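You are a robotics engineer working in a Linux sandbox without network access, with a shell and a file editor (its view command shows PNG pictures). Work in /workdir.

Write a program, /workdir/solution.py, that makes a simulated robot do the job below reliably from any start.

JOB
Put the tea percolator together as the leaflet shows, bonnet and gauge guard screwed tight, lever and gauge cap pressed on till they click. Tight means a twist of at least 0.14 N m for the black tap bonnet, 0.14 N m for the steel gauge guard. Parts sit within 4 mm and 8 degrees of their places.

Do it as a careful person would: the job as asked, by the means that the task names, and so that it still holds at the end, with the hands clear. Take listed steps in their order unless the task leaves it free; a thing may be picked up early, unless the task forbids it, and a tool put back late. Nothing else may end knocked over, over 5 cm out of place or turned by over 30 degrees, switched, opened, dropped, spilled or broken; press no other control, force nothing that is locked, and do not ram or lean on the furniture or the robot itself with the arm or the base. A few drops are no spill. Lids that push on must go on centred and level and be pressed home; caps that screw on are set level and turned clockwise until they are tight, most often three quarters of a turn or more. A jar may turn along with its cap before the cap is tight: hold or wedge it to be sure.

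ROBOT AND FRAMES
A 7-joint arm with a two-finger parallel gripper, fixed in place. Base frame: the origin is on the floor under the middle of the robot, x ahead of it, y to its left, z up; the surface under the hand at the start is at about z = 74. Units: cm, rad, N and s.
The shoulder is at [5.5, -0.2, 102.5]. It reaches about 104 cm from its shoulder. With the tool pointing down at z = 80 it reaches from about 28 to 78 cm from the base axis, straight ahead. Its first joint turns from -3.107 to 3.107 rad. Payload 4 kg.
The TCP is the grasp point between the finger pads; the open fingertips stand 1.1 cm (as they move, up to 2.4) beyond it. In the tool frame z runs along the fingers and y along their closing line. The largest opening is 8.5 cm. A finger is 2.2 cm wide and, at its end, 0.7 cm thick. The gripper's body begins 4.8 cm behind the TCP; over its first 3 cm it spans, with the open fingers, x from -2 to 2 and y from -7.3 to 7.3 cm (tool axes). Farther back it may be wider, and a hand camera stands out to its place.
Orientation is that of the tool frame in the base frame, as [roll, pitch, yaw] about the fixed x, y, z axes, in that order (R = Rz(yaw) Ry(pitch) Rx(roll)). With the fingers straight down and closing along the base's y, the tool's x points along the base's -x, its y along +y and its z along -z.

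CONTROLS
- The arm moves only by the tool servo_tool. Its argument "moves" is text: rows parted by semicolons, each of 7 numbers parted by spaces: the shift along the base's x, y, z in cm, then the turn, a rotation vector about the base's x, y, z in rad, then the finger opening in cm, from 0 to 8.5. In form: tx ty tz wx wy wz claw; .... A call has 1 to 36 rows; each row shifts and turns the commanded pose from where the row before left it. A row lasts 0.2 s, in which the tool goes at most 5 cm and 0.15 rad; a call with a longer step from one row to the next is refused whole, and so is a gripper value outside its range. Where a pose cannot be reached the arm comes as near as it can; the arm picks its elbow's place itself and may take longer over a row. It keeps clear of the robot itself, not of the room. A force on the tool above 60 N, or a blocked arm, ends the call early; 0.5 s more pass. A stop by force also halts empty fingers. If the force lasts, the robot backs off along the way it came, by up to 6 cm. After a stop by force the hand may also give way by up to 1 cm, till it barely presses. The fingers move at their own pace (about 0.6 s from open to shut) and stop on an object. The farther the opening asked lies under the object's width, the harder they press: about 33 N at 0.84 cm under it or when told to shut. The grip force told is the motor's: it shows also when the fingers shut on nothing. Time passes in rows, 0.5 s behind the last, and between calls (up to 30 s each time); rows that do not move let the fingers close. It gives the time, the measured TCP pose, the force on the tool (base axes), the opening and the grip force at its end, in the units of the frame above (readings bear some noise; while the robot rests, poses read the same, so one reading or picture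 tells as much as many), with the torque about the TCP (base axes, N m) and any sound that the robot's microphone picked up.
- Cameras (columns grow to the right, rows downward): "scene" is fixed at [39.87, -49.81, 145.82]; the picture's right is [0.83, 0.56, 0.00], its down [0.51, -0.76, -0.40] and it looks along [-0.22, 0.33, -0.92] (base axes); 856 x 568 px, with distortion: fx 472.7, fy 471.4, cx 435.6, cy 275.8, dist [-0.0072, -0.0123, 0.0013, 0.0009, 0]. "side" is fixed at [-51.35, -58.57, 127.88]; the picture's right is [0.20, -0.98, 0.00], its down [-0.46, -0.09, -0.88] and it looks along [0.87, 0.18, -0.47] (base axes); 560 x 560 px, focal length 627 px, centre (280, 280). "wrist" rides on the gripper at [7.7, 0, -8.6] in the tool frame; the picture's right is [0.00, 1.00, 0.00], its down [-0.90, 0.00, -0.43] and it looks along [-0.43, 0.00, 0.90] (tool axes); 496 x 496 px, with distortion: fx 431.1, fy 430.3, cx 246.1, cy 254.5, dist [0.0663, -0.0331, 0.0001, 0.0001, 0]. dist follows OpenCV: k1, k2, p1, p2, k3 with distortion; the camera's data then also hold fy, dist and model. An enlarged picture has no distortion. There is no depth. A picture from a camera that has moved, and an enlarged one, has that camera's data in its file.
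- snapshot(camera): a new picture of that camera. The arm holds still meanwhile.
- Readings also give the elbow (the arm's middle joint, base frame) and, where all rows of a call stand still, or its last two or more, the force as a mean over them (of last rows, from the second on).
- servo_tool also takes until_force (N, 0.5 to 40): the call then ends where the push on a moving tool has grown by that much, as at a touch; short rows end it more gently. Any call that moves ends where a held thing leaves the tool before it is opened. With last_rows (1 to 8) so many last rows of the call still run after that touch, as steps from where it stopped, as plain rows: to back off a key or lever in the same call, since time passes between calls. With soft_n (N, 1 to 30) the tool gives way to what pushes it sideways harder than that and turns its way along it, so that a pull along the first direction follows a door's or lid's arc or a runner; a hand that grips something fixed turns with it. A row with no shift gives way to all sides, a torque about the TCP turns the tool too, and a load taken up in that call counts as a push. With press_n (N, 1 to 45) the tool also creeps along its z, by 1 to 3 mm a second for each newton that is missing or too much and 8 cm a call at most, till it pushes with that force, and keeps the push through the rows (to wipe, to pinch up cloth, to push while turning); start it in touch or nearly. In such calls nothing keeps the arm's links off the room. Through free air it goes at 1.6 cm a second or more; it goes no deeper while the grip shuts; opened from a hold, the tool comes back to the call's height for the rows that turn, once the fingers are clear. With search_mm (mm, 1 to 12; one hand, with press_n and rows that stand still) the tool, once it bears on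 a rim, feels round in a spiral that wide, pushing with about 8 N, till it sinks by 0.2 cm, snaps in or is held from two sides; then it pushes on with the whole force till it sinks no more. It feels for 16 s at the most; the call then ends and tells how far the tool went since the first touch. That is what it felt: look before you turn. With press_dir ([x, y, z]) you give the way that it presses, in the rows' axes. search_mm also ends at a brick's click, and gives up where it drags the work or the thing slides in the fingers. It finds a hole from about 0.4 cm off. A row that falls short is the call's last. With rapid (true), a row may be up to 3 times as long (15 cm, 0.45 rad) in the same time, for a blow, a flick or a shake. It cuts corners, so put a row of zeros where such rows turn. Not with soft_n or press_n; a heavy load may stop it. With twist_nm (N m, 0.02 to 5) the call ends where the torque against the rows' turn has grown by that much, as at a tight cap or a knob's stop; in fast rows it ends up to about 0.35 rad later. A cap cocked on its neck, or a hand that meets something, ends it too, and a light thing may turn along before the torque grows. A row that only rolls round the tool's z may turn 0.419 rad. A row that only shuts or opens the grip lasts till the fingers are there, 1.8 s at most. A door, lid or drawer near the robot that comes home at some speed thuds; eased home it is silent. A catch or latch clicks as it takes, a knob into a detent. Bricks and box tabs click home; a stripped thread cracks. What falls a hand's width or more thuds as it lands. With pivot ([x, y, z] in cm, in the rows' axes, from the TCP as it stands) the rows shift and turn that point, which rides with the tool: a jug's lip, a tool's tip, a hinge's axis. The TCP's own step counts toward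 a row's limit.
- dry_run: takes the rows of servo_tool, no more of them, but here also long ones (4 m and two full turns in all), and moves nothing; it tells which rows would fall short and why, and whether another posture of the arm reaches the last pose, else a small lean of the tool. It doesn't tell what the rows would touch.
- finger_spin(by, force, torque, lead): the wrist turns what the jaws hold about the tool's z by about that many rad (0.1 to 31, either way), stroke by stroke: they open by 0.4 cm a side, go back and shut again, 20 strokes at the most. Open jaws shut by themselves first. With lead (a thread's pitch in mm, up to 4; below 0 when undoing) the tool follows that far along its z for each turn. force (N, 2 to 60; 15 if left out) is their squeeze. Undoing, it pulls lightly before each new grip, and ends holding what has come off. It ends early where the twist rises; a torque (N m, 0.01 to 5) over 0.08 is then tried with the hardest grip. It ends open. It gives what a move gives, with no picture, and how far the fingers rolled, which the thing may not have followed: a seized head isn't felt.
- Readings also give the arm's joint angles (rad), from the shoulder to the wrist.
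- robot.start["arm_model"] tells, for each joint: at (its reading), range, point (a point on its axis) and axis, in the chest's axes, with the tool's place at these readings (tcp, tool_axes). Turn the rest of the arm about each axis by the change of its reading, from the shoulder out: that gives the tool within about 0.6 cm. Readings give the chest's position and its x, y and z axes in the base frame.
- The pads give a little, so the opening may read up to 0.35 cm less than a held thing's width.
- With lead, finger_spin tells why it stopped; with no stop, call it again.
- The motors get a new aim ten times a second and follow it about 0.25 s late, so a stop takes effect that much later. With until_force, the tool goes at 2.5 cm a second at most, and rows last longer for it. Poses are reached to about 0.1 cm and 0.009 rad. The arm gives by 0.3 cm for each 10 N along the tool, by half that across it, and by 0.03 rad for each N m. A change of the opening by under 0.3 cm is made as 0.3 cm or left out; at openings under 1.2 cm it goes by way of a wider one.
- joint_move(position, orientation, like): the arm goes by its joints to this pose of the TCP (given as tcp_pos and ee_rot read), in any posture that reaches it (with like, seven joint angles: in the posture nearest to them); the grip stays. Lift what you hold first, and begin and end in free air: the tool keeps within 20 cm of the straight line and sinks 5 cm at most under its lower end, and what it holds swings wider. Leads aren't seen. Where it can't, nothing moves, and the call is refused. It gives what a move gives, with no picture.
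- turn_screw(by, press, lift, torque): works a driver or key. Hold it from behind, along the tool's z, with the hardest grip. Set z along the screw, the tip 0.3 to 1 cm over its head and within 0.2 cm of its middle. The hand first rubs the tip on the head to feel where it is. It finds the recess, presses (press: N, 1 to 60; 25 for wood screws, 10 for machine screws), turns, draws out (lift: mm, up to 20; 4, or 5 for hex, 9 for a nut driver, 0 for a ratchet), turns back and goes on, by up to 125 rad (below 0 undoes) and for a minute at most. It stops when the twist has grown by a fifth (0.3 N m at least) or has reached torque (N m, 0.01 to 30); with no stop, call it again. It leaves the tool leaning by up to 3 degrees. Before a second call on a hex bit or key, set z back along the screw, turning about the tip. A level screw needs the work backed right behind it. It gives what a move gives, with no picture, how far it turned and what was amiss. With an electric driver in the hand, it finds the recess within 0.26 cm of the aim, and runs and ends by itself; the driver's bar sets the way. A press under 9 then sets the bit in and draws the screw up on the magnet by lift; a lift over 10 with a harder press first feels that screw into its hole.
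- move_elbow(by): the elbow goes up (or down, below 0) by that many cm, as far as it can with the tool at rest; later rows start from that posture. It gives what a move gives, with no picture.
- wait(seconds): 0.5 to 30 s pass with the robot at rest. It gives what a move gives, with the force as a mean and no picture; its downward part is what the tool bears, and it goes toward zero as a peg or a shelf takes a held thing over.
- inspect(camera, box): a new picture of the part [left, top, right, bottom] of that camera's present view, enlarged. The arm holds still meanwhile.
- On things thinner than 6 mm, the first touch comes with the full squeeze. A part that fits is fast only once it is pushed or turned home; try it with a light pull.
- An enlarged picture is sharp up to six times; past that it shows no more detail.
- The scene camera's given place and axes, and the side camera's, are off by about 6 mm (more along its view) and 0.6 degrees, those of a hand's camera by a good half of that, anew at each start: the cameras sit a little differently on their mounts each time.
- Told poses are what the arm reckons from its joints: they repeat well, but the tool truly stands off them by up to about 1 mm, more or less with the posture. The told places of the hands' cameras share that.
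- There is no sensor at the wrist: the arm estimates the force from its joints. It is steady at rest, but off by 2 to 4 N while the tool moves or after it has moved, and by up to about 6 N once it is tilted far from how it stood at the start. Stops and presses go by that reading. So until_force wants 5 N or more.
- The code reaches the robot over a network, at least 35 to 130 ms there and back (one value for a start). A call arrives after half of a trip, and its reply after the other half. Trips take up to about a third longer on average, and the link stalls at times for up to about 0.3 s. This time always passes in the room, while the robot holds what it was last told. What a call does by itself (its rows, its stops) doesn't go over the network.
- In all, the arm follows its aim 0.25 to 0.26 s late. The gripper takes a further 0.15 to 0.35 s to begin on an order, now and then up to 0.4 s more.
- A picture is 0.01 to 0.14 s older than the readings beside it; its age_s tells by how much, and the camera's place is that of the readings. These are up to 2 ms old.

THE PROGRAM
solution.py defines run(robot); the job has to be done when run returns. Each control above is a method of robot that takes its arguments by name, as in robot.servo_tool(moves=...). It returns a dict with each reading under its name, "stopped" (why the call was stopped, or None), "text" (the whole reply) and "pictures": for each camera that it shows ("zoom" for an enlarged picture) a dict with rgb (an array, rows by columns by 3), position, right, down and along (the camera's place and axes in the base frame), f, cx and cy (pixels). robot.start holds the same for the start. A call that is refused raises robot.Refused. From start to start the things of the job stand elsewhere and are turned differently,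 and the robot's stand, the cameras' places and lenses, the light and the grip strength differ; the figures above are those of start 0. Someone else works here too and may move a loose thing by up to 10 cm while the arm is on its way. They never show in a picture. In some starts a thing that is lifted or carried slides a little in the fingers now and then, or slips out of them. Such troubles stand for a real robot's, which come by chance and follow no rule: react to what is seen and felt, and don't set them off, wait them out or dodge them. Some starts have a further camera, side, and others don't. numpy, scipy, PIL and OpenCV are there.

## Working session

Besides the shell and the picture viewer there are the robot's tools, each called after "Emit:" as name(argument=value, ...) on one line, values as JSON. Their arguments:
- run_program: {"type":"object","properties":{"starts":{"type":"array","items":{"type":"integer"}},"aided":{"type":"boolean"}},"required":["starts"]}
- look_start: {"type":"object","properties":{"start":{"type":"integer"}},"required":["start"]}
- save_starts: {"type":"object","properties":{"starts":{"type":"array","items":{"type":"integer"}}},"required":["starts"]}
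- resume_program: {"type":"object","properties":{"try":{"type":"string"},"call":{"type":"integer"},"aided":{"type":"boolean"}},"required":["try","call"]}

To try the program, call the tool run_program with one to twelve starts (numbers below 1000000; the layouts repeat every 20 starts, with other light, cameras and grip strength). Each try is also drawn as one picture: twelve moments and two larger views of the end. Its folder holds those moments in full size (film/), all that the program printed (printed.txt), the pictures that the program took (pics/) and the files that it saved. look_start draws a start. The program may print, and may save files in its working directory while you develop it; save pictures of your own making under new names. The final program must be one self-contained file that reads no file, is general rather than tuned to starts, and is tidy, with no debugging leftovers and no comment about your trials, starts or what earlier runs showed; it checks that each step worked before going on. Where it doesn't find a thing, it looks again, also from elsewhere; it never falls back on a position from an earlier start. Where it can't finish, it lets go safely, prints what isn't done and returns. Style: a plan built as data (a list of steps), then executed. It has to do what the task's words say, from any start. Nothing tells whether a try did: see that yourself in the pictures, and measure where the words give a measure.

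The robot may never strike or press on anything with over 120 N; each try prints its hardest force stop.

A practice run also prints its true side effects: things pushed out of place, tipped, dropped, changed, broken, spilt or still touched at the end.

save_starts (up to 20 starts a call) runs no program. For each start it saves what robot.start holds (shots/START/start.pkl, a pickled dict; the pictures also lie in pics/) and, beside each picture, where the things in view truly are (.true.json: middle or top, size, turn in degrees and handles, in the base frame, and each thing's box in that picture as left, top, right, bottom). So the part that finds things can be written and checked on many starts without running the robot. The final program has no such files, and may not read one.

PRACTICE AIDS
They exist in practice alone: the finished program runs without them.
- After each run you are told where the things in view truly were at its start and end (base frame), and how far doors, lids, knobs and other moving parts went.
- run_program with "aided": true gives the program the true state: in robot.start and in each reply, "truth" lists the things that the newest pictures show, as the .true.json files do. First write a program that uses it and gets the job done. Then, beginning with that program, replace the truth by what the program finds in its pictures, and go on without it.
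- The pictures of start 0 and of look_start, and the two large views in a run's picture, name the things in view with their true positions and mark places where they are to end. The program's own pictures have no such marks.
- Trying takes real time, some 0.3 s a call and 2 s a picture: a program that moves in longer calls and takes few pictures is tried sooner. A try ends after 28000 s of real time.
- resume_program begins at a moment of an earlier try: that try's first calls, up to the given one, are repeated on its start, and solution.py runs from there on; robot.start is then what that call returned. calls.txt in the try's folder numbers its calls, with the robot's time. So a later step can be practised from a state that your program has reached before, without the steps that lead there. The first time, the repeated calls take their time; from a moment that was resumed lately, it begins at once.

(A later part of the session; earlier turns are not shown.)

```bash
cd /workdir; sed -n 288,540p src/f_job.py
```

```text
                    raise Trouble(f'the {step.guide} is not seen in its place')
                entries.append(found.p)
        entries, ends = entries or ends, ends or entries
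        LOG.say('bias', step.part, (ends[1] - ends[0]) / 2 @ arm.R, (entries[1] - entries[0]) / 2 @ arm.R, 'mean', np.mean(entries, 0), np.mean(ends, 0), 'true', LOG.site(self.body.local(ends[0])[0]))  #DEV
        if max(np.linalg.norm(a - b) for a, b in (entries, ends)) > (.5 if self.views else .9):
            raise Trouble('its place is not seen clearly')
        if not self.views:
            arm.swivel_camera(ends[1], (ends[0] - ends[1]) / 2)
        return [np.r_[np.mean(found, 0)[:2], TABLE] for found in (entries, ends)]

    # Finding the parts

    def missing(self):
        return [step.part for step in PLAN if step.part not in self.loose and step.part not in self.fitted]

    def view(self, centre, across):
        """Pictures of the table round a place, from two points above it on a line at this angle to the arm."""
        shots, way = [], turn((self.arm.outward(centre) + across) * UP)[:, 0]
        for offset in (4, -7):
            self.look_down(centre + offset * way, 44)
            shots.append(self.arm.panorama())
        return shots

    def trays(self):
        return [self.body.p + self.body.R @ (4, y, 0) for y in (-28, 28)]

    def spot(self, name, areas):
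        """Notes where an upright part stands, if the areas show it. The tube is sought in the plunger's block."""
        if name != 'tube':
            score, thing = best(area.find(SHAPES[name], TABLE + TRAY, self.things()) for area in areas)
        elif 'plunger' in self.loose:
            hole = self.loose['plunger'].p
            score, thing = best(Area(area.shots, hole, HOLES + 2, area.step).find(
                SHAPES[name], TABLE + TRAY, self.things(), lambda p: abs(np.linalg.norm(p - hole) - HOLES) < .5)
                for area in areas)
        else:
            return
        LOG.say('found', name, score, thing and thing.p, LOG.error(name, thing))  #DEV
        if score > (.33 if name == 'tube' else .42):
            self.loose[name], self.traces[name] = thing, [thing]

    def spot_all(self, areas):
        """The large parts first, since they hide the small ones; the tube last."""
        sizes = {name: SHAPES[name].radius + SHAPES[name].height / 4 for name in self.missing()}
        for name in sorted(sizes, key=lambda name: (name == 'tube', -sizes[name])):
            self.spot(name, areas)

    def survey(self):
        """Finds the parts that stand upright on the trays beside the body."""
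        views = [(centre, 0., self.view(centre, 0.)) for centre in self.trays()]
        self.spot_all([Area([copy(shot) for shot in shots], centre, 25, .08) for centre, _, shots in views])
        if self.missing():
            self.spot_all([Area(self.view(centre, np.pi / 2), centre, 25, .08) for centre in self.trays()])
        self.views = views
        if 'plunger' in self.loose and 'tube' in self.loose:
            a, b = self.loose['plunger'].p, self.loose['tube'].p
            self.bumps += list(placed(BLOCK, (a + b) / 2, turn(heading(b - a) * UP))[:, :3])

    def close_shots(self, guess, half):
        """Close pictures of a place from three sides, or from those that the hand can get to."""
        shots, top = [], np.r_[guess.middle[:2], guess.skin()[:, 2].max()]
        for side in 0, 2.1, -2.1:
            try:
                self.look_at(top, self.arm.outward(top) + side)
                shots.append(self.arm.zoom(guess.middle, half))
            except Trouble as why:
                print(f'a look is left out: {why}')
        return shots

    def scrutinise(self, name, guess, span, turned=True):
        """Looks closely for a part, `turned` in any way or else as guessed. Gives its pose, if it is there."""
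        half, others = guess.shape.reach + span, self.things()
        shots = self.close_shots(guess, half)
        if len(shots) < 2:
            return None
        if turned:
            found = find_anyhow(guess.shape, shots, np.r_[guess.middle[:2], guess.bottom], half, others)
            found = [(score, thing) for score, thing in found if -.6 < thing.bottom - TABLE < 3.4]
        else:
            thing, share = find_free(shots, guess.moved(.8 * UP), span, 1.4, others)
            found = [(share * colour_match(thing, shots, others), thing)]
        doubt = .03 if name in self.fallen else .3
        weighed = [(score - doubt * (thing.tilt > .6), score, thing) for score, thing in found]
        _, score, thing = best(weighed + [(0., 0., None)])
        LOG.say('close', name, turned, [(round(s, 2), round(np.degrees(t.tilt))) for s, t in found[:6]], thing and thing.middle, LOG.error(name, thing))  #DEV
        if thing: LOG.draw(shots, [placed(seen_edges(thing, s, self.things()), thing.p, thing.R) for s in shots], 'close')  #DEV
        return at_rest(thing) if score > .45 else None

    def hunches(self, name):
        """Where a lost part may be: where the table has changed, the nearest places first, then anywhere."""
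        last = self.traces.get(name, [self.body])[0].middle
        around = [self.body.p + self.body.R @ (x, y, 0) for x, y in product((18, -14), (0, -24, 24))]
        views = sorted(self.views, key=lambda view: np.linalg.norm(view[0] - last))
        for centre, across, earlier in views + [(centre, np.pi / 2, []) for centre in [last] + self.trays() + around]:
            floor, shots = np.r_[centre[:2], TABLE + TRAY], self.view(centre, across)
            for shot, old in zip(shots, earlier):
                shot.earlier = old
            found = find_anyhow(SHAPES[name], shots, floor, 22, self.things())
            LOG.say('wide', name, bool(earlier), [(round(s, 2), np.round(t.middle, 1).tolist()) for s, t in found[:4]], LOG.true(name) and LOG.true(name)['centre'])  #DEV
            yield from [thing for score, thing in found if score > max(.3, .6 * found[0][0])]

    def search(self, name):
        """Looks for a part that has been moved or has fallen. Gives its pose, or None.

        The pan's slats look like its ends, so a guess at its pose is not trusted.
        """
        tried = []
        for guess in self.traces.get(name, []):
            thing = self.scrutinise(name, guess, .8, isinstance(guess.shape, Pan))
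            if thing:
                return thing
        for guess in self.hunches(name):
            if len(tried) < 12 and all(np.linalg.norm(guess.middle - place) > 1.5 for place in tried):
                tried.append(guess.middle)
                thing = self.scrutinise(name, guess, 1.5)
                if thing:
                    return thing
        return None

    def check_neighbours(self):
        """Forgets the loose parts that the hand camera should show but does not."""
        shot, known = self.arm.snapshot(), len(self.loose)
        for name, thing in list(self.loose.items()):
            others = self.things(name)
            if shot.unhidden(thing.skin()[::3]).mean() > .8 and len(seen_edges(thing, shot, others)) > 30:
                found, share = find_near([shot], thing, .4, others)
                LOG.say('neighbour', name, share, colour_match(found, [shot], others), LOG.error(name, found))  #DEV
                if share * colour_match(found, [shot], others) < .15:
                    del self.loose[name]
        if len(self.loose) < known:
            raise Trouble('something has been moved')

    def examine(self, name, thing, span, rise=.01):
        """Takes a close picture of a thing. Gives its pose and how well it shows."""
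        shot, others = self.arm.zoom(thing.skin(), span + .3), self.things(name)
        found, share = find_near([shot], thing, span, others, rise, 1e-4 if thing.shape.round else .05)
        LOG.say('examine', name, found.p, found.p - thing.p, np.degrees(heading(found.R[:, 0])), share, 1, LOG.error(name, found))  #DEV
        LOG.draw([shot], [placed(seen_edges(found, shot, others), found.p, found.R)], name)  #DEV
        return found, share

    # Taking a part

    def merit(self, p, R, opening, points, wanted):
        """How good a pose is for the hand: room round it and above it, and a wrist that is not wound up."""
        if self.arm.stretch(p + 7 * UP, R) > .98:
            return -20.
        wrist = abs(self.arm.winding(p, R))
        space = min(room(points, p + rise * UP, R, opening) for rise in (0, 4, 8))
        return min(space, wanted) - .05 * wrist - 3 * (wrist > 2.6) - 20 * (space < -.1)

    def choose(self, name, ways):
        """Of the grips, each with its goals, the grip and goal that leave the hand most room at both ends."""
        thing, known, chosen = self.loose[name], {}, (-10., None, None)
        here, there = self.obstacles(thing.p, name), self.obstacles(ways[0][1][0].p, name)

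        def placing(grip, goal):
            p, R = grip.on(goal)
            key = tuple(np.round(np.r_[p, R.ravel(), grip.width], 2))
            if key not in known:
                known[key] = self.merit(p, R, grip.width + 1, there, .8)
            return known[key] - .03 * np.linalg.norm(turn_between(thing.R, goal.R))

        takings = [(self.merit(*grip.on(thing), grip.opening, here, 1.2) - grip.cost, grip, goals)
                   for grip, goals in ways]
        for taking, grip, goals in ranked(takings):
            if taking + .8 > chosen[0] and self.arm.posture(*grip.on(thing)) is not None:
                for score, goal in ranked((taking + placing(grip, goal), goal) for goal in goals)[:8]:
                    if score > chosen[0] and self.arm.posture(*grip.on(goal)) is not None:
                        chosen = score, grip, goal
        _, grip, goal = chosen
        if not grip:
            raise Stuck('the hand cannot get at it')
        LOG.say('choose', name, grip.cost, grip.p, grip.width, *[(round(np.degrees(heading(np.cross(grip.on(e)[1][:, 1], -UP)))), round(np.degrees(np.arcsin(grip.on(e)[1][2, 0])))) for e in (thing, goal)], self.merit(*grip.on(thing), grip.opening, here, 1.2), self.merit(*grip.on(goal), grip.width + 1, there, .8))  #DEV
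        return grip, goal

    def holding(self):
        return self.grip.width / 2 < self.arm.width < self.grip.width + .4 and self.arm.reply['gripper_force'] > 2

    def grasp(self, step, thing, grip, least=.3):
        """Comes down round a part and, if `least` of its outline still fits, grips it and lifts it a little."""
        arm, name = self.arm, step.part
        self.traces[name], self.grip = [thing], grip
        del self.loose[name]
        if arm.move(*grip.on(thing), step=1, rest=1, until_force=10)['stopped']:
            tips = [arm.p + arm.R @ (0, side * (grip.opening / 2 + .5), fingertip(grip.opening)) for side in (1, -1)]
            rise = arm.p[2] + .35 - grip.on(thing)[0][2]
            if rise > .8:
                self.bumps += tips
                raise Trouble('the fingers meet something')
            thing = thing.moved(max(rise, 0) * UP)
            arm.move(*grip.on(thing))
        arm.settle(*grip.on(thing))
        if self.examine(name, thing, .3, .1)[1] < least:
            raise Trouble('it is not between the fingers')
        arm.move(opening=grip.width - step.squeeze, rest=4)
        if not self.holding():
            raise Trouble('it is not in the fingers')
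        self.held, self.origin = Thing(thing.shape, (thing.p - arm.p) @ arm.R * (1, 0, 1), arm.R.T @ thing.R), thing
        if thing.tilt > .5:
            self.held = Thing(thing.shape, (thing.p - arm.p) @ arm.R, self.held.R)
        LOG.held = name  #DEV
        self.lift(3)

    def lift(self, height):
        if self.arm.move(self.arm.aim_p + height * UP, step=1.5, until_force=15)['stopped']:
            self.arm.move(rest=3)
            if self.holding():
                self.held = None
                raise Trouble('it is caught')
            raise Trouble('it has slipped out')

    def take(self, step, end):
        """Takes an upright part. Gives the pose in which it is to end: at any turn, or in line with the body."""
        name, thing, seat = step.part, self.loose[step.part], end + step.seat * UP
        if thing.shape.round:
            turns = [turn(yaw * UP) @ thing.tipped_to(0).R for yaw in np.radians(range(0, 360, 15))]
        else:
            turns = [turn(np.pi * UP * (self.body.R[:, 0] @ thing.R[:, 0] < 0)) @ self.body.R]
        grip, goal = self.choose(name, [(grip, [Thing(thing.shape, seat, R) for R in turns]) for grip in grips(step)])
        p, R = grip.on(thing)
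        self.travel_over(p, R, grip.opening)
        self.check_neighbours()
        self.descend(np.r_[p[:2], thing.p[2] + thing.shape.height + 7], R)
        found, share = self.examine(name, thing, .7)
        if share < .33:
            del self.loose[name]
            raise Trouble('it is not where it was')
        under_tap = step.sideways and np.linalg.norm(found.p - goal.p) < 5
        self.grasp(step, found, grip, 0 if under_tap else share * (.55 if self.wary else .75))
        return goal

    def check_grip(self, step, least=.25):
        """Makes sure that the part is still held, and follows it if it has slid in the fingers by at `least`."""
        if not self.holding():
            raise Trouble('it has slipped out')
        arm, held = self.arm, self.held_thing()
        shot = arm.zoom(held.skin(), 1.5)
        found, share = find_held(shot, held, self.things())
        t = LOG.true(step.part)  #DEV
        LOG.say('in hand', step.part, (found.p - held.p) @ arm.R, np.degrees(turn_between(held.R, found.R)) @ arm.R[:, 1], share, 'true offset', t and (t['centre'] - held.middle) @ arm.R, t and t['tilt'], 'w', arm.width, arm.reply['gripper_force'])  #DEV
        LOG.held_at(shot, step.part, held)  #DEV
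        LOG.draw([shot], [placed(seen_edges(found, shot), found.p, found.R)], 'held')  #DEV
        if share > .3 and np.linalg.norm(found.p - held.p) > least:
            print('SLID', step.part, np.round((found.middle - held.middle) @ arm.R, 2), t and np.round((t['centre'] - held.middle) @ arm.R, 2), t and t['tilt'], '#', LOG.n)  #DEV
            self.held = Thing(held.shape, (found.p - arm.p) @ arm.R, arm.R.T @ found.R)

    # Setting a part down

    def pose_for(self, p, R):
        """The tool's pose that puts the held part's foot at p, turned by R."""
        R = R @ self.held.R.T
        return p - R @ self.held.p, R
```

Emit:
run_program(starts=[240,241,242,243,244,245,246,247,248,249], aided=true)

```text
start 240: the program ran to its end; ended at 819 s after 483 calls; force stops 0; side effects: none; picture: runs/053_start240/film.png
truly, at the start (base frame, cm): tea percolator middle [30.8, -31.8, 85.2], turned -135.0 degrees; white valve cup middle [28.6, -55.0, 75.9], turned -134.0 degrees; brass plunger middle [9.9, -38.5, 77.2], turned -134.0 degrees; orange gauge seal middle [14.4, -69.5, 75.2], turned -134.0 degrees; clear gauge tube middle [5.7, -42.8, 78.7], turned -134.0 degrees; steel riser stem middle [-1.7, -51.0, 80.8], turned -134.0 degrees; steel tea basket middle [66.9, -15.4, 76.4], turned -135.0 degrees; steel basket cover middle [57.0, -25.3, 75.7], turned -135.0 degrees; percolator lid middle [49.6, -8.0, 76.8], turned -135.0 degrees; grey drip pan middle [17.9, -51.0, 75.4], turned -134.0 degrees; black tap bonnet middle [23.1, -60.1, 75.8], turned -134.0 degrees; red tap lever middle [18.7, -64.9, 77.5], turned -134.0 degrees; steel gauge guard middle [7.0, -53.0, 78.9], turned -134.0 degrees; blue gauge cap middle [2.4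, -57.9, 75.9], turned -134.0 degrees
truly, at the end (base frame, cm): tea percolator middle [30.8, -31.7, 85.2], turned -136.0 degrees; white valve cup middle [23.2, -23.9, 85.7], turned -136.0 degrees; brass plunger middle [23.2, -23.9, 87.8], turned -119.0 degrees; orange gauge seal middle [27.4, -28.2, 86.0], turned -133.0 degrees; clear gauge tube middle [27.4, -28.2, 91.1], turned -103.0 degrees; steel riser stem middle [35.6, -36.6, 88.4], turned -104.0 degrees; steel tea basket middle [35.7, -36.5, 91.5], turned -161.0 degrees; steel basket cover middle [35.7, -36.6, 94.2], turned -150.0 degrees; percolator lid middle [35.7, -36.6, 98.1], turned -165.0 degrees; grey drip pan middle [23.2, -23.8, 75.8], turned -136.0 degrees; black tap bonnet middle [23.1, -23.9, 86.6], turned -119.0 degrees; red tap lever middle [23.1, -23.9, 91.1], turned -135.0 degrees; steel gauge guard middle [27.4, -28.2, 89.3], turned -103.0 degrees; blue gauge cap middle [27.4, -28.2, 94.5], turned -104.0 degrees
real 672 calls 483 q3 1.79 jumps 0

start 241: the program ran to its end; ended at 1032 s after 539 calls; force stops 0; side effects: none; picture: runs/053_start241/film.png
truly, at the start (base frame, cm): tea percolator middle [39.5, 9.0, 85.2], turned -90.0 degrees; white valve cup middle [54.5, -9.0, 75.9], turned -90.0 degrees; brass plunger middle [29.5, -10.0, 77.2], turned -90.0 degrees; orange gauge seal middle [54.2, -29.3, 75.2], turned -90.0 degrees; clear gauge tube middle [29.5, -16.0, 78.7], turned -90.0 degrees; steel riser stem middle [29.8, -27.0, 80.8], turned -90.0 degrees; steel tea basket middle [52.5, 44.0, 76.4], turned -90.0 degrees; steel basket cover middle [52.5, 30.0, 75.7], turned -90.0 degrees; percolator lid middle [35.0, 37.0, 76.8], turned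 -90.0 degrees; grey drip pan middle [44.0, -13.5, 75.4], turned -90.0 degrees; black tap bonnet middle [54.0, -16.5, 75.8], turned -90.0 degrees; red tap lever middle [54.2, -23.0, 77.5], turned -90.0 degrees; steel gauge guard middle [37.5, -22.5, 78.9], turned -90.0 degrees; blue gauge cap middle [37.5, -29.2, 75.9], turned -90.0 degrees; teal parts tray middle [42.0, 37.0, 74.7], turned -90.0 degrees
truly, at the end (base frame, cm): tea percolator middle [39.4, 9.0, 85.2], turned -90.0 degrees; white valve cup middle [28.5, 8.9, 85.7], turned -75.0 degrees; brass plunger middle [28.6, 8.9, 87.8], turned -45.0 degrees; orange gauge seal middle [34.5, 8.9, 86.0], turned -45.0 degrees; clear gauge tube middle [34.5, 8.9, 91.1], turned -45.0 degrees; steel riser stem middle [46.3, 9.0, 88.4], turned -30.0 degrees; steel tea basket middle [46.2, 9.0, 91.5], turned -120.0 degrees; steel basket cover middle [46.1, 8.9, 94.2], turned -104.0 degrees; percolator lid middle [46.4, 9.0, 98.1], turned -120.0 degrees; grey drip pan middle [28.5, 9.0, 75.8], turned -90.0 degrees; black tap bonnet middle [28.5, 8.9, 86.6], turned -15.0 degrees; red tap lever middle [28.5, 8.9, 91.1], turned -89.0 degrees; steel gauge guard middle [34.6, 9.0, 89.3], turned -44.0 degrees; blue gauge cap middle [34.6, 9.0, 94.5], turned -30.0 degrees
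cover: it is not between the fingers; trying again
SLID cover [-0.06 -0.    0.15] [-0.1   0.01  0.24] 0 # 510
real 736 calls 539 q3 2.43 jumps 0

start 242: the program ran to its end; ended at 1113 s after 562 calls; force stops 0; side effects: none; picture: runs/053_start242/film.png
truly, at the start (base frame, cm): tea percolator middle [38.6, -40.4, 85.2], turned -132.0 degrees; white valve cup middle [35.7, -62.6, 75.9], turned -135.0 degrees; brass plunger middle [17.3, -45.6, 77.2], turned -135.0 degrees; orange gauge seal middle [21.2, -76.7, 75.2], turned -135.0 degrees; clear gauge tube middle [13.1, -49.8, 78.7], turned -135.0 degrees; steel riser stem middle [5.5, -57.8, 80.8], turned -135.0 degrees; steel tea basket middle [75.6, -20.9, 76.4], turned 51.0 degrees; steel basket cover middle [65.1, -32.1, 75.7], turned 25.0 degrees; percolator lid middle [56.7, -14.2, 76.8], turned -134.0 degrees; grey drip pan middle [25.1, -58.3, 75.4], turned -135.0 degrees; black tap bonnet middle [30.1, -67.5, 75.8], turned -135.0 degrees; red tap lever middle [25.6, -72.3, 77.5], turned -135.0 degrees; steel gauge guard middle [14.2, -60.1, 78.9], turned -135.0 degrees; blue gauge cap middle [9.4, -64.8, 75.9], turned -135.0 degrees; teal parts tray middle [61.7, -19.0, 74.7], turned -134.0 degrees
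truly, at the end (base frame, cm): tea percolator middle [38.6, -40.3, 85.2], turned -132.0 degrees; white valve cup middle [30.6, -32.9, 85.7], turned -135.0 degrees; brass plunger middle [30.6, -32.9, 87.8], turned -120.0 degrees; orange gauge seal middle [35.0, -37.1, 86.0], turned -120.0 degrees; clear gauge tube middle [35.0, -37.0, 91.1], turned -135.0 degrees; steel riser stem middle [43.7, -44.9, 88.4], turned -105.0 degrees; steel tea basket middle [43.7, -45.0, 91.5], turned 22.0 degrees; steel basket cover middle [43.7, -44.9, 94.2], turned 10.0 degrees; percolator lid middle [43.7, -44.9, 98.1], turned -164.0 degrees; grey drip pan middle [30.6, -33.0, 75.8], turned -133.0 degrees; black tap bonnet middle [30.5, -32.9, 86.6], turned 154.0 degrees; red tap lever middle [30.5, -32.9, 91.1], turned -132.0 degrees; steel gauge guard middle [35.0, -37.1, 89.3], turned -119.0 degrees; blue gauge cap middle [35.0, -37.1, 94.5], turned -105.0 degrees
drip pan: it has slipped out; trying again
DROPPED drip pan [ 22.3 -61.2  80.4] [] # 56
basket: it has slipped out; trying again
DROPPED basket [ 71.6 -19.8  96. ] [] # 470
real 762 calls 562 q3 1.58 jumps 0

start 243: the program ran to its end; ended at 819 s after 485 calls; force stops 0; side effects: none; picture: runs/053_start243/film.png
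truly, at the start (base frame, cm): tea percolator middle [30.7, -39.2, 85.2], turned -135.0 degrees; white valve cup middle [28.7, -62.6, 75.9], turned -135.0 degrees; brass plunger middle [10.3, -45.6, 77.2], turned -135.0 degrees; orange gauge seal middle [14.1, -76.7, 75.2], turned -135.0 degrees; clear gauge tube middle [6.0, -49.8, 78.7], turned -135.0 degrees; steel riser stem middle [-1.5, -57.8, 80.8], turned -135.0 degrees; steel tea basket middle [67.5, -23.5, 76.4], turned -124.0 degrees; steel basket cover middle [54.0, -36.2, 75.7], turned 25.0 degrees; percolator lid middle [47.4, -16.2, 76.8], turned -135.0 degrees; grey drip pan middle [18.1, -58.3, 75.4], turned -135.0 degrees; black tap bonnet middle [23.0, -67.5, 75.8], turned -135.0 degrees; red tap lever middle [18.6, -72.3, 77.5], turned -135.0 degrees; steel gauge guard middle [7.1, -60.1, 78.9], turned -135.0 degrees; blue gauge cap middle [2.4, -64.8, 75.9], turned -135.0 degrees; teal parts tray middle [52.3, -21.2, 74.7], turned -135.0 degrees
truly, at the end (base frame, cm): tea percolator middle [30.7, -39.2, 85.2], turned -135.0 degrees; white valve cup middle [22.9, -31.5, 85.7], turned -135.0 degrees; brass plunger middle [22.9, -31.5, 87.8], turned -119.0 degrees; orange gauge seal middle [27.2, -35.8, 86.0], turned -120.0 degrees; clear gauge tube middle [27.3, -35.7, 91.1], turned -105.0 degrees; steel riser stem middle [35.6, -44.0, 88.4], turned -105.0 degrees; steel tea basket middle [35.6, -44.0, 91.5], turned -139.0 degrees; steel basket cover middle [35.7, -44.0, 94.2], turned 25.0 degrees; percolator lid middle [35.6, -44.1, 98.1], turned -150.0 degrees; grey drip pan middle [23.0, -31.4, 75.8], turned -135.0 degrees; black tap bonnet middle [22.9, -31.5, 86.6], turned -119.0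 degrees; red tap lever middle [22.9, -31.5, 91.1], turned -134.0 degrees; steel gauge guard middle [27.3, -35.8, 89.3], turned -104.0 degrees; blue gauge cap middle [27.3, -35.8, 94.5], turned -105.0 degrees
SLID seal [-0.09  0.    0.09] [ 0.04  0.03 -0.  ] 0 # 253
real 673 calls 485 q3 1.67 jumps 0

start 244: the program ran to its end; ended at 821 s after 492 calls; force stops 0; side effects: none; picture: runs/053_start244/film.png
truly, at the start (base frame, cm): tea percolator middle [34.4, -42.7, 85.2], turned -133.0 degrees; white valve cup middle [32.2, -66.1, 75.9], turned -135.0 degrees; brass plunger middle [13.8, -49.1, 77.2], turned -135.0 degrees; orange gauge seal middle [17.6, -80.2, 75.2], turned -135.0 degrees; clear gauge tube middle [9.6, -53.4, 78.7], turned -135.0 degrees; steel riser stem middle [2.0, -61.4, 80.8], turned -135.0 degrees; steel tea basket middle [70.7, -22.4, 76.4], turned 85.0 degrees; steel basket cover middle [61.9, -35.5, 75.7], turned -129.0 degrees; percolator lid middle [52.7, -19.0, 76.8], turned -129.0 degrees; grey drip pan middle [21.6, -61.9, 75.4], turned -135.0 degrees; black tap bonnet middle [26.5, -71.1, 75.8], turned -135.0 degrees; red tap lever middle [22.1, -75.8, 77.5], turned -135.0 degrees; steel gauge guard middle [10.6, -63.6, 78.9], turned -135.0 degrees; blue gauge cap middle [5.9, -68.4, 75.9], turned -135.0 degrees; teal parts tray middle [16.3, -64.3, 75.1], turned -135.0 degrees
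truly, at the end (base frame, cm): tea percolator middle [34.4, -42.7, 85.2], turned -134.0 degrees; brass plunger middle [26.6, -35.1, 87.8], turned -121.0 degrees; clear gauge tube middle [30.9, -39.4, 91.1], turned -120.0 degrees; steel riser stem middle [39.3, -47.5, 88.4], turned -105.0 degrees; steel tea basket middle [39.2, -47.4, 91.5], turned 70.0 degrees; steel basket cover middle [39.3, -47.5, 94.2], turned -144.0 degrees; percolator lid middle [39.4, -47.4, 98.1], turned -145.0 degrees; grey drip pan middle [26.6, -35.2, 75.8], turned -134.0 degrees; black tap bonnet middle [26.5, -35.2, 86.6], turned -120.0 degrees; red tap lever middle [26.5, -35.2, 91.1], turned -133.0 degrees; steel gauge guard middle [30.9, -39.4, 89.3], turned -120.0 degrees; blue gauge cap middle [30.9, -39.4, 94.5], turned -105.0 degrees
SLID lever [-0.22 -0.    0.41] [0.06 0.01 0.05] 0 # 222
real 633 calls 492 q3 1.58 jumps 0

start 245: the program ran to its end; ended at 865 s after 486 calls; force stops 0; side effects: none; picture: runs/053_start245/film.png
truly, at the start (base frame, cm): tea percolator middle [39.5, -1.0, 85.2], turned -90.0 degrees; white valve cup middle [54.9, -18.9, 75.9], turned -90.0 degrees; brass plunger middle [29.9, -19.8, 77.2], turned -90.0 degrees; orange gauge seal middle [54.5, -39.2, 75.2], turned -90.0 degrees; clear gauge tube middle [29.9, -25.8, 78.7], turned -90.0 degrees; steel riser stem middle [30.2, -36.8, 80.8], turned -90.0 degrees; steel tea basket middle [53.0, 33.9, 76.4], turned -90.0 degrees; steel basket cover middle [53.8, 21.4, 75.7], turned -143.0 degrees; percolator lid middle [35.5, 26.9, 76.8], turned -90.0 degrees; grey drip pan middle [44.4, -23.3, 75.4], turned -90.0 degrees; black tap bonnet middle [54.4, -26.4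, 75.8], turned -90.0 degrees; red tap lever middle [54.6, -32.9, 77.5], turned -90.0 degrees; steel gauge guard middle [37.9, -32.3, 78.9], turned -90.0 degrees; blue gauge cap middle [37.8, -39.0, 75.9], turned -90.0 degrees; teal parts tray middle [42.4, -28.8, 75.1], turned -90.0 degrees
truly, at the end (base frame, cm): tea percolator middle [39.4, -1.0, 85.2], turned -90.0 degrees; white valve cup middle [28.5, -0.9, 85.7], turned -76.0 degrees; brass plunger middle [28.5, -1.0, 87.8], turned -60.0 degrees; orange gauge seal middle [34.5, -0.9, 86.0], turned -90.0 degrees; clear gauge tube middle [34.5, -1.0, 91.1], turned -45.0 degrees; steel riser stem middle [46.2, -1.0, 88.4], turned -45.0 degrees; steel tea basket middle [46.2, -1.0, 91.5], turned -115.0 degrees; steel basket cover middle [46.2, -1.0, 94.2], turned -158.0 degrees; percolator lid middle [46.4, -1.0, 98.1], turned -135.0 degrees; grey drip pan middle [28.5, -0.9, 75.8], turned -89.0 degrees; black tap bonnet middle [28.5, -1.0, 86.6], turned -75.0 degrees; red tap lever middle [28.5, -1.0, 91.1], turned -90.0 degrees; steel gauge guard middle [34.6, -1.0, 89.3], turned -44.0 degrees; blue gauge cap middle [34.6, -1.0, 94.5], turned -45.0 degrees
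real 680 calls 486 q3 2.46 jumps 0

start 246: the program ran to its end; ended at 852 s after 480 calls; force stops 0; side effects: none; picture: runs/053_start246/film.png
truly, at the start (base frame, cm): tea percolator middle [39.5, -1.0, 85.2], turned -90.0 degrees; white valve cup middle [54.5, -19.0, 75.9], turned -90.0 degrees; brass plunger middle [29.5, -20.0, 77.2], turned -90.0 degrees; orange gauge seal middle [54.2, -39.3, 75.2], turned -90.0 degrees; clear gauge tube middle [29.5, -26.0, 78.7], turned -90.0 degrees; steel riser stem middle [29.8, -37.0, 80.8], turned -90.0 degrees; steel tea basket middle [52.8, 33.4, 76.4], turned -90.0 degrees; steel basket cover middle [54.1, 21.1, 75.7], turned -150.0 degrees; percolator lid middle [35.3, 26.2, 76.8], turned -90.0 degrees; grey drip pan middle [44.0, -23.5, 75.4], turned -90.0 degrees; black tap bonnet middle [54.0, -26.5, 75.8], turned -90.0 degrees; red tap lever middle [54.2, -33.0, 77.5], turned -90.0 degrees; steel gauge guard middle [37.5, -32.5, 78.9], turned -90.0 degrees; blue gauge cap middle [37.5, -39.2, 75.9], turned -90.0 degrees; teal parts tray middle [42.3, 26.3, 74.7], turned -90.0 degrees
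truly, at the end (base frame, cm): tea percolator middle [39.4, -1.0, 85.2], turned -90.0 degrees; white valve cup middle [28.5, -1.0, 85.7], turned -71.0 degrees; brass plunger middle [28.5, -1.0, 87.8], turned -57.0 degrees; orange gauge seal middle [34.5, -1.0, 86.0], turned -75.0 degrees; clear gauge tube middle [34.5, -1.0, 91.1], turned -45.0 degrees; steel riser stem middle [46.2, -1.1, 88.4], turned -30.0 degrees; steel tea basket middle [46.3, -1.0, 91.5], turned -113.0 degrees; percolator lid middle [46.4, -1.1, 98.1], turned -120.0 degrees; grey drip pan middle [28.5, -0.8, 75.8], turned -90.0 degrees; black tap bonnet middle [28.5, -1.0, 86.6], turned -89.0 degrees; red tap lever middle [28.5, -1.0, 91.1], turned -90.0 degrees; steel gauge guard middle [34.6, -1.0, 89.3], turned -44.0 degrees; blue gauge cap middle [34.6, -1.0, 94.5], turned -45.0 degrees
real 677 calls 480 q3 2.47 jumps 0 lid [-0.25  0.1   0.  ] tilt 0 yaw 0 age 0;

start 247: the program ran to its end; ended at 1028 s after 511 calls; force stops 0; side effects: none; picture: runs/053_start247/film.png
truly, at the start (base frame, cm): tea percolator middle [29.0, -37.6, 85.2], turned -138.0 degrees; white valve cup middle [25.1, -59.0, 75.9], turned -135.0 degrees; brass plunger middle [6.7, -42.1, 77.2], turned -135.0 degrees; orange gauge seal middle [10.6, -73.2, 75.2], turned -135.0 degrees; clear gauge tube middle [2.5, -46.3, 78.7], turned -135.0 degrees; steel riser stem middle [-5.1, -54.3, 80.8], turned -135.0 degrees; steel tea basket middle [62.2, -19.1, 76.4], turned -134.0 degrees; steel basket cover middle [52.4, -29.1, 75.7], turned -134.0 degrees; percolator lid middle [44.8, -11.9, 76.8], turned -134.0 degrees; grey drip pan middle [14.5, -54.8, 75.4], turned -135.0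 degrees; black tap bonnet middle [19.5, -64.0, 75.8], turned -135.0 degrees; red tap lever middle [15.0, -68.7, 77.5], turned -135.0 degrees; steel gauge guard middle [3.6, -56.6, 78.9], turned -135.0 degrees; blue gauge cap middle [-1.2, -61.3, 75.9], turned -135.0 degrees; teal parts tray middle [9.2, -57.3, 75.1], turned -135.0 degrees
truly, at the end (base frame, cm): tea percolator middle [29.0, -37.6, 85.2], turned -138.0 degrees; white valve cup middle [21.7, -29.4, 85.7], turned -135.0 degrees; brass plunger middle [21.6, -29.4, 87.8], turned -105.0 degrees; orange gauge seal middle [25.7, -34.0, 86.0], turned -120.0 degrees; clear gauge tube middle [25.8, -33.9, 91.1], turned -105.0 degrees; steel riser stem middle [33.6, -42.7, 88.4], turned -105.0 degrees; steel tea basket middle [33.6, -42.8, 91.5], turned -172.0 degrees; steel basket cover middle [33.6, -42.7, 94.2], turned -165.0 degrees; percolator lid middle [33.6, -42.7, 98.1], turned -180.0 degrees; grey drip pan middle [21.7, -29.5, 75.8], turned -137.0 degrees; black tap bonnet middle [21.7, -29.4, 86.6], turned -120.0 degrees; red tap lever middle [21.7, -29.4, 91.1], turned -138.0 degrees; steel gauge guard middle [25.7, -34.0, 89.3], turned -105.0 degrees; blue gauge cap middle [25.7, -34.0, 94.5], turned -105.0 degrees
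drip pan: it is not where it was; trying again
SLID lever [-0.03  0.    0.14] [ 0.02 -0.    0.08] 0 # 253
real 743 calls 511 q3 1.76 jumps 0

start 248: the program ran to its end; ended at 845 s after 483 calls; force stops 0; side effects: none; picture: runs/053_start248/film.png
truly, at the start (base frame, cm): tea percolator middle [27.2, -35.7, 85.2], turned -135.0 degrees; white valve cup middle [25.6, -58.6, 75.9], turned -135.0 degrees; brass plunger middle [7.1, -41.8, 77.2], turned -135.0 degrees; orange gauge seal middle [11.1, -72.9, 75.2], turned -135.0 degrees; clear gauge tube middle [2.9, -46.0, 78.7], turned -135.0 degrees; steel riser stem middle [-4.6, -54.1, 80.8], turned -135.0 degrees; steel tea basket middle [60.1, -18.2, 76.4], turned 157.0 degrees; steel basket cover middle [51.3, -30.0, 75.7], turned -135.0 degrees; percolator lid middle [43.8, -12.7, 76.8], turned -135.0 degrees; grey drip pan middle [15.0, -54.4, 75.4], turned -135.0 degrees; black tap bonnet middle [20.0, -63.6, 75.8], turned -135.0 degrees; red tap lever middle [15.6, -68.4, 77.5], turned -135.0 degrees; steel gauge guard middle [4.0, -56.3, 78.9], turned -135.0 degrees; blue gauge cap middle [-0.7, -61.0, 75.9], turned -135.0 degrees; teal parts tray middle [48.8, -17.7, 74.7], turned -135.0 degrees
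truly, at the end (base frame, cm): tea percolator middle [27.2, -35.6, 85.2], turned -135.0 degrees; white valve cup middle [19.5, -27.9, 85.7], turned -135.0 degrees; brass plunger middle [19.4, -27.9, 87.8], turned -120.0 degrees; orange gauge seal middle [23.8, -32.2, 86.0], turned -120.0 degrees; clear gauge tube middle [23.8, -32.2, 91.1], turned -104.0 degrees; steel riser stem middle [32.1, -40.4, 88.4], turned -105.0 degrees; steel tea basket middle [32.0, -40.3, 91.5], turned 127.0 degrees; percolator lid middle [32.1, -40.5, 98.1], turned -165.0 degrees; grey drip pan middle [19.5, -27.9, 75.8], turned -135.0 degrees; black tap bonnet middle [19.4, -27.9, 86.6], turned -120.0 degrees; red tap lever middle [19.4, -27.9, 91.1], turned -134.0 degrees; steel gauge guard middle [23.8, -32.2, 89.3], turned -105.0 degrees; blue gauge cap middle [23.8, -32.2, 94.5], turned -105.0 degrees
SLID lever [ 0.   -0.    0.12] [ 0.06 -0.    0.1 ] 0 # 221
real 666 calls 483 q3 1.86 jumps 0

start 249: the program ran to its end; ended at 1319 s after 647 calls; force stops 0; side effects: none; picture: runs/053_start249/film.png
truly, at the start (base frame, cm): tea percolator middle [30.7, -32.1, 85.2], turned -135.0 degrees; white valve cup middle [28.8, -55.2, 75.9], turned -132.0 degrees; brass plunger middle [9.4, -39.4, 77.2], turned -132.0 degrees; orange gauge seal middle [15.1, -70.2, 75.2], turned -132.0 degrees; clear gauge tube middle [5.4, -43.8, 78.7], turned -132.0 degrees; steel riser stem middle [-1.7, -52.3, 80.8], turned -132.0 degrees; steel tea basket middle [68.1, -13.0, 76.4], turned -84.0 degrees; steel basket cover middle [57.1, -25.4, 75.7], turned -135.0 degrees; percolator lid middle [49.8, -8.0, 76.8], turned -135.0 degrees; grey drip pan middle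 [17.9, -51.6, 75.4], turned -132.0 degrees; black tap bonnet middle [23.4, -60.5, 75.8], turned -132.0 degrees; red tap lever middle [19.2, -65.5, 77.5], turned -132.0 degrees; steel gauge guard middle [7.1, -54.0, 78.9], turned -132.0 degrees; blue gauge cap middle [2.6, -59.0, 75.9], turned -132.0 degrees; teal parts tray middle [12.8, -54.4, 75.1], turned -132.0 degrees
truly, at the end (base frame, cm): tea percolator middle [30.7, -32.1, 85.2], turned -135.0 degrees; white valve cup middle [23.0, -24.3, 85.7], turned -133.0 degrees; brass plunger middle [23.0, -24.3, 87.8], turned -117.0 degrees; orange gauge seal middle [27.2, -28.7, 86.0], turned -109.0 degrees; clear gauge tube middle [27.3, -28.6, 91.1], turned -101.0 degrees; steel riser stem middle [35.5, -36.9, 88.4], turned -101.0 degrees; steel tea basket middle [35.5, -36.9, 91.5], turned -114.0 degrees; steel basket cover middle [35.6, -36.9, 94.2], turned -151.0 degrees; percolator lid middle [35.5, -37.0, 98.1], turned -165.0 degrees; grey drip pan middle [22.9, -24.4, 75.8], turned 45.0 degrees; black tap bonnet middle [23.0, -24.4, 86.6], turned -120.0 degrees; red tap lever middle [23.0, -24.4, 91.1], turned -135.0 degrees; steel gauge guard middle [27.3, -28.7, 89.3], turned -101.0 degrees; blue gauge cap middle [27.3, -28.7, 94.5], turned -104.0 degrees
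drip pan: it has slipped out; trying again
DROPPED drip pan [ 15.2 -54.6 105. ] [] # 55
drip pan: it is not seen in its place; trying again
drip pan: it is not seen in its place; trying again
SLID cap [ 0.02 -0.   -0.38] [ 0.03 -0.03 -0.45] 0 # 542
real 856 calls 647 q3 2.03 jumps 1 drip pan [-0.04  0.07 -0.  ] tilt 180 yaw 0.0 age 0;
```

```bash
cd /workdir/runs/053_start249; ls; ls pics | head -50; grep -n -E "STEP|TROUBLE|examine|choose|in hand|touch|NUDGED|released|close|wide|JUMP|DROPPED" log*.txt 2>/dev/null | head -60 | cut -c1-260
```

```text
calls.txt
film
film.png
log.txt
o006_calib.jpg
o049_drip_pan.jpg
o051_drip_pan.jpg
o071_close.jpg
o096_close.jpg
o109_drip_pan.jpg
o114_drip_pan.jpg
o120_held.jpg
o132_drip_pan.jpg
o133_drip_pan.jpg
o152_close.jpg
o165_drip_pan.jpg
o168_drip_pan.jpg
o179_drip_pan.jpg
o180_drip_pan.jpg
o198_close.jpg
o211_drip_pan.jpg
o214_drip_pan.jpg
o226_drip_pan.jpg
o227_drip_pan.jpg
o250_valve_cup.jpg
o253_valve_cup.jpg
o260_held.jpg
o266_valve_cup.jpg
o279_plunger.jpg
o282_plunger.jpg
o289_held.jpg
o295_plunger.jpg
o308_bonnet.jpg
o311_bonnet.jpg
o318_held.jpg
o350_bonnet.jpg
o363_lever.jpg
o367_lever.jpg
o374_held.jpg
o383_lever.jpg
o396_seal.jpg
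o399_seal.jpg
o406_held.jpg
o417_seal.jpg
o430_guard.jpg
o433_guard.jpg
o440_held.jpg
o495_guard.jpg
o503_tube.jpg
o508_tube.jpg
o515_held.jpg
o521_tube.jpg
o530_cap.jpg
o535_cap.jpg
o542_held.jpg
o550_cap.jpg
o559_stem.jpg
o563_stem.jpg
o570_held.jpg
o575_stem.jpg
o584_basket.jpg
o587_basket.jpg
o593_held.jpg
o598_basket.jpg
o607_cover.jpg
o609_cover.jpg
o615_held.jpg
o620_cover.jpg
o629_lid.jpg
o631_lid.jpg
o636_held.jpg
o644_lid.jpg
pano022.jpg
pano027.jpg
pano032.jpg
pano037.jpg
pano078.jpg
pano085.jpg
pano233.jpg
pano238.jpg
pics
printed.txt
shots.pkl
solution.py
z002.jpg
z003.jpg
z005.jpg
z006.jpg
z009.jpg
z012.jpg
z016.jpg
z019.jpg
z020.jpg
z021.jpg
z022.jpg
z024.jpg
z025.jpg
z026.jpg
z027.jpg
z029.jpg
z030.jpg
z031.jpg
z032.jpg
z034.jpg
z035.jpg
z036.jpg
z037.jpg
z040.jpg
z044.jpg
z047.jpg
z049.jpg
z051.jpg
z060.jpg
z063.jpg
z067.jpg
z071.jpg
z075.jpg
z076.jpg
z077.jpg
z078.jpg
z082.jpg
z083.jpg
z084.jpg
z085.jpg
z088.jpg
z092.jpg
z096.jpg
z100.jpg
z104.jpg
z107.jpg
z109.jpg
z114.jpg
z120.jpg
z132.jpg
z133.jpg
z141.jpg
z144.jpg
z148.jpg
z152.jpg
z156.jpg
z160.jpg
z163.jpg
z165.jpg
z168.jpg
z179.jpg
z180.jpg
z187.jpg
z190.jpg
z194.jpg
z198.jpg
z202.jpg
z206.jpg
z209.jpg
z211.jpg
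z214.jpg
z226.jpg
z227.jpg
z230.jpg
z231.jpg
z232.jpg
z233.jpg
z235.jpg
z236.jpg
z237.jpg
z238.jpg
z241.jpg
z245.jpg
z248.jpg
z250.jpg
z253.jpg
z258.jpg
z260.jpg
z266.jpg
z270.jpg
z274.jpg
z277.jpg
z279.jpg
z282.jpg
z287.jpg
z289.jpg
z295.jpg
z299.jpg
z303.jpg
z306.jpg
z308.jpg
z311.jpg
z316.jpg
z318.jpg
z350.jpg
z354.jpg
z358.jpg
z361.jpg
z363.jpg
z367.jpg
z372.jpg
z374.jpg
z383.jpg
z387.jpg
z391.jpg
z394.jpg
z396.jpg
z399.jpg
z404.jpg
z406.jpg
z417.jpg
z421.jpg
z425.jpg
z428.jpg
z430.jpg
z433.jpg
z438.jpg
z440.jpg
z495.jpg
z497.jpg
z499.jpg
z501.jpg
z503.jpg
z508.jpg
z513.jpg
z515.jpg
z521.jpg
z524.jpg
z526.jpg
z528.jpg
z530.jpg
z535.jpg
z540.jpg
z542.jpg
z550.jpg
z553.jpg
z555.jpg
z557.jpg
z559.jpg
z563.jpg
z568.jpg
z570.jpg
z575.jpg
z578.jpg
z580.jpg
z582.jpg
z584.jpg
z587.jpg
z593.jpg
z598.jpg
z601.jpg
z603.jpg
z605.jpg
z607.jpg
z609.jpg
z615.jpg
z620.jpg
z623.jpg
z625.jpg
z627.jpg
z629.jpg
z631.jpg
z636.jpg
z644.jpg
z647.jpg
000_scene.json
000_scene.png
000_side.json
000_side.png
000_wrist.json
000_wrist.png
002_zoom.json
002_zoom.png
003_zoom.json
003_zoom.png
005_zoom.json
005_zoom.png
006_zoom.json
006_zoom.png
007_scene.json
007_scene.png
009_wrist.json
009_wrist.png
013_zoom.json
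013_zoom.png
018_zoom.json
018_zoom.png
022_zoom.json
022_zoom.png
023_zoom.json
023_zoom.png
024_zoom.json
024_zoom.png
025_zoom.json
025_zoom.png
027_zoom.json
027_zoom.png
028_zoom.json
028_zoom.png
029_zoom.json
029_zoom.png
030_zoom.json
030_zoom.png
033_zoom.json
033_zoom.png
034_zoom.json
034_zoom.png
035_zoom.json
035_zoom.png
036_zoom.json
036_zoom.png
038_zoom.json
038_zoom.png
039_zoom.json
039_zoom.png
4:STEP drip pan 0 real 5.843
37:choose drip pan 0.0 [0.    3.938 2.96 ] 5.6 (48, 10) (45, 10) 1.088 0.706
50:examine drip pan [ 17.887 -51.578  74.381] [-0.036 -0.074 -0.019] 138.339 0.94 1 err [-0.01  0.02 -0.02] tilt 0
52:examine drip pan [ 17.867 -51.593  74.329] [-0.02  -0.015 -0.052] 138.283 0.88 1 err [-0.03  0.01 -0.07] tilt 0
56:TROUBLE it has slipped out # 54
60:STEP drip pan 1 real 158.041
71:close drip pan True [(0.4, 2)] [ 10.487 -59.022  75.122] err [ 0.09  0.28 -0.28] tilt 180
78:wide drip pan True [(0.58, [10.4, -59.2, 75.1]), (0.58, [10.4, -59.2, 75.1]), (0.37, [10.8, -58.4, 77.3]), (0.29, [9.0, -61.9, 75.2])] [10.4, -59.3, 75.4]
87:close drip pan True [(0.53, 2), (0.53, 2), (0.53, 2), (0.32, 2), (0.31, 1), (0.29, 1)] [ 10.372 -59.279  75.075] err [-0.03  0.02 -0.33] tilt 180
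95:choose drip pan 0.0 [ 0.    -5.374  3.087] 5.6 (-118, 30) (-135, 30) 0.089 0.721
106:examine drip pan [ 10.375 -59.272  74.027] [0.004 0.007 0.027] 151.73 0.626 1 err [-0.02  0.03 -0.37] tilt 180
111:examine drip pan [ 10.386 -59.249  74.113] [0.011 0.023 0.086] 151.42 0.541 1 err [-0.01  0.05 -0.29] tilt 180
117:in hand drip pan [ 0.039 -0.     0.016] 0.424 0.532 true offset [ 0.274 -0.073 -0.317] 180 w 5.6 34.1
123:touch drip pan [-0.044 -0.055  0.537] 0.8
130:examine drip pan [ 22.694 -24.595  74.8  ] [-0.287 -0.235  0.   ] 135.199 0.58 1 err [-0.21 -0.1   0.  ] tilt 180
131:examine drip pan [ 22.752 -24.527  75.096] [0.058 0.069 0.296] 134.136 0.359 1 err [-0.15 -0.03  0.3 ] tilt 180
132:released drip pan 0.41 0.359
133:TROUBLE it is not seen in its place # 133
137:STEP drip pan 2 real 302.584
138:JUMP [ 22.97 -24.36  93.77] [ 22.97 -24.36  93.77] [ 0.216  0.374  1.534  2.154 -0.449  1.018 -0.791]
151:close drip pan True [(0.51, 0), (0.46, 1), (0.46, 1), (0.42, 0), (0.41, 1), (0.36, 4)] [ 22.866 -24.412  75.579] err [-0.03  0.09 -0.22] tilt 180
159:choose drip pan 0.0 [ 0.    -5.002  3.043] 5.6 (-135, 18) (-135, 18) 0.988 0.722
164:examine drip pan [ 22.897 -24.474  74.42 ] [ 0.032 -0.062  0.02 ] 135.421 0.573 1 err [-0.    0.03 -0.38] tilt 180
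167:examine drip pan [ 22.899 -24.658  74.414] [ 0.002 -0.184 -0.007] 135.315 0.082 1 err [-0.   -0.16 -0.39] tilt 180
172:touch drip pan [-0.036 -0.069  0.43 ] 0.8
179:examine drip pan [ 22.717 -24.57   74.802] [-0.247 -0.204  0.002] 135.203 0.628 1 err [-0.28 -0.07  0.  ] tilt 180
180:examine drip pan [ 22.727 -24.584  74.91 ] [ 0.01  -0.013  0.108] 135.122 0.579 1 err [-0.27 -0.08  0.11] tilt 180
181:released drip pan 0.34 0.579
182:TROUBLE it is not seen in its place # 180
186:STEP drip pan 3 real 355.293
198:close drip pan True [(0.56, 1), (0.51, 1), (0.48, 1), (0.41, 2), (0.37, 1), (0.35, 4)] [ 22.962 -24.418  75.535] err [-0.04  0.08 -0.26] tilt 180
206:choose drip pan 0.0 [0.    5.002 3.043] 5.6 (-134, 18) (-135, 18) 0.982 0.722
211:examine drip pan [ 22.947 -24.44   74.419] [-0.016 -0.022  0.019] -44.212 0.587 1 err [-0.05  0.06 -0.38] tilt 180
214:examine drip pan [ 22.667 -24.484  74.408] [-0.28  -0.043 -0.011] -42.347 0.153 1 err [-0.33  0.02 -0.39] tilt 180
220:touch drip pan [-0.012  0.061  0.419] 0.8
227:examine drip pan [ 22.755 -24.657  74.799] [-0.196 -0.282 -0.001] -45.14 0.639 1 err [-0.25 -0.26 -0.  ] tilt 180
228:examine drip pan [ 22.777 -24.485  74.893] [0.023 0.172 0.094] -44.987 0.499 1 err [-0.22 -0.08  0.09] tilt 180
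229:released drip pan 0.226 0.499
230:STEP valve cup 0 real 420.504
240:choose valve cup 0.0 [0.    0.    4.585] 1.94 (-60, 0) (-60, 0) 1.193 0.252
248:examine valve cup [ 28.726 -55.159  74.412] [-0.063 -0.035  0.012] -0.0 0.939 1 err [-0.07  0.04  0.01] tilt 0
251:examine valve cup [ 28.748 -55.186  74.45 ] [ 0.022 -0.027  0.038] 0.0 0.942 1 err [-0.05  0.01  0.05] tilt 0
258:in hand valve cup [ 0.001  0.    -0.027] 0.0 0.372 true offset [ 0.013  0.005 -0.068] 1 w 1.44 12.8
262:touch valve cup [-0.003  0.016 10.192] 10.2
265:examine valve cup [ 22.979 -24.329  84.211] [0.013 0.031 0.011] 0.0 0.919 1 err [-0.02  0.07  0.01] tilt 0
266:released valve cup 0.036 0.919
267:STEP plunger 0 real 464.445
277:choose plunger 0.0 [0.    0.    5.598] 0.8 (-75, 0) (-60, 0) 1.191 0.796
283:examine plunger [  9.364 -39.298  74.398] [ 0.029 -0.204 -0.002] -0.0 0.605 1 err [-0.04  0.1  -0.  ] tilt 0
286:examine plunger [  9.363 -39.279  74.36 ] [-0.001  0.018 -0.038] -0.0 0.607 1 err [-0.04  0.12 -0.04] tilt 0
293:in hand plunger [-0.045 -0.     0.041] -0.001 0.585 true offset [0.041 0.028 0.018] 0 w 0.8 21.0
297:touch plunger [ 0.02  -0.018 10.918] 11.0
300:examine plunger [ 23.031 -24.34   84.997] [ 0.034 -0.026 -0.003] 15.0 0.718 1 err [-0.07  0.06 -0.  ] tilt 0
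301:released plunger 0.043 0.718
302:STEP bonnet 0 real 491.591
312:choose bonnet 0.0 [0.    0.    2.817] 4 (-75, 0) (-75, 0) 1.199 0.77
320:examine bonnet [ 23.388 -60.436  74.425] [-0.04  -0.019  0.025] 0.0 0.821 1 err [-0.01  0.06 -0.11] tilt 0
323:examine bonnet [ 23.374 -60.463  74.497] [-0.015 -0.027  0.072] 0.0 0.81 1 err [-0.03  0.04 -0.04] tilt 0
330:in hand bonnet [ 0.054 -0.    -0.075] 0.0 0.725 true offset [ 0.014  0.012 -0.15 ] 0 w 3.84 31.6
334:touch bonnet [ 0.022  0.053 11.815] 11.8
```

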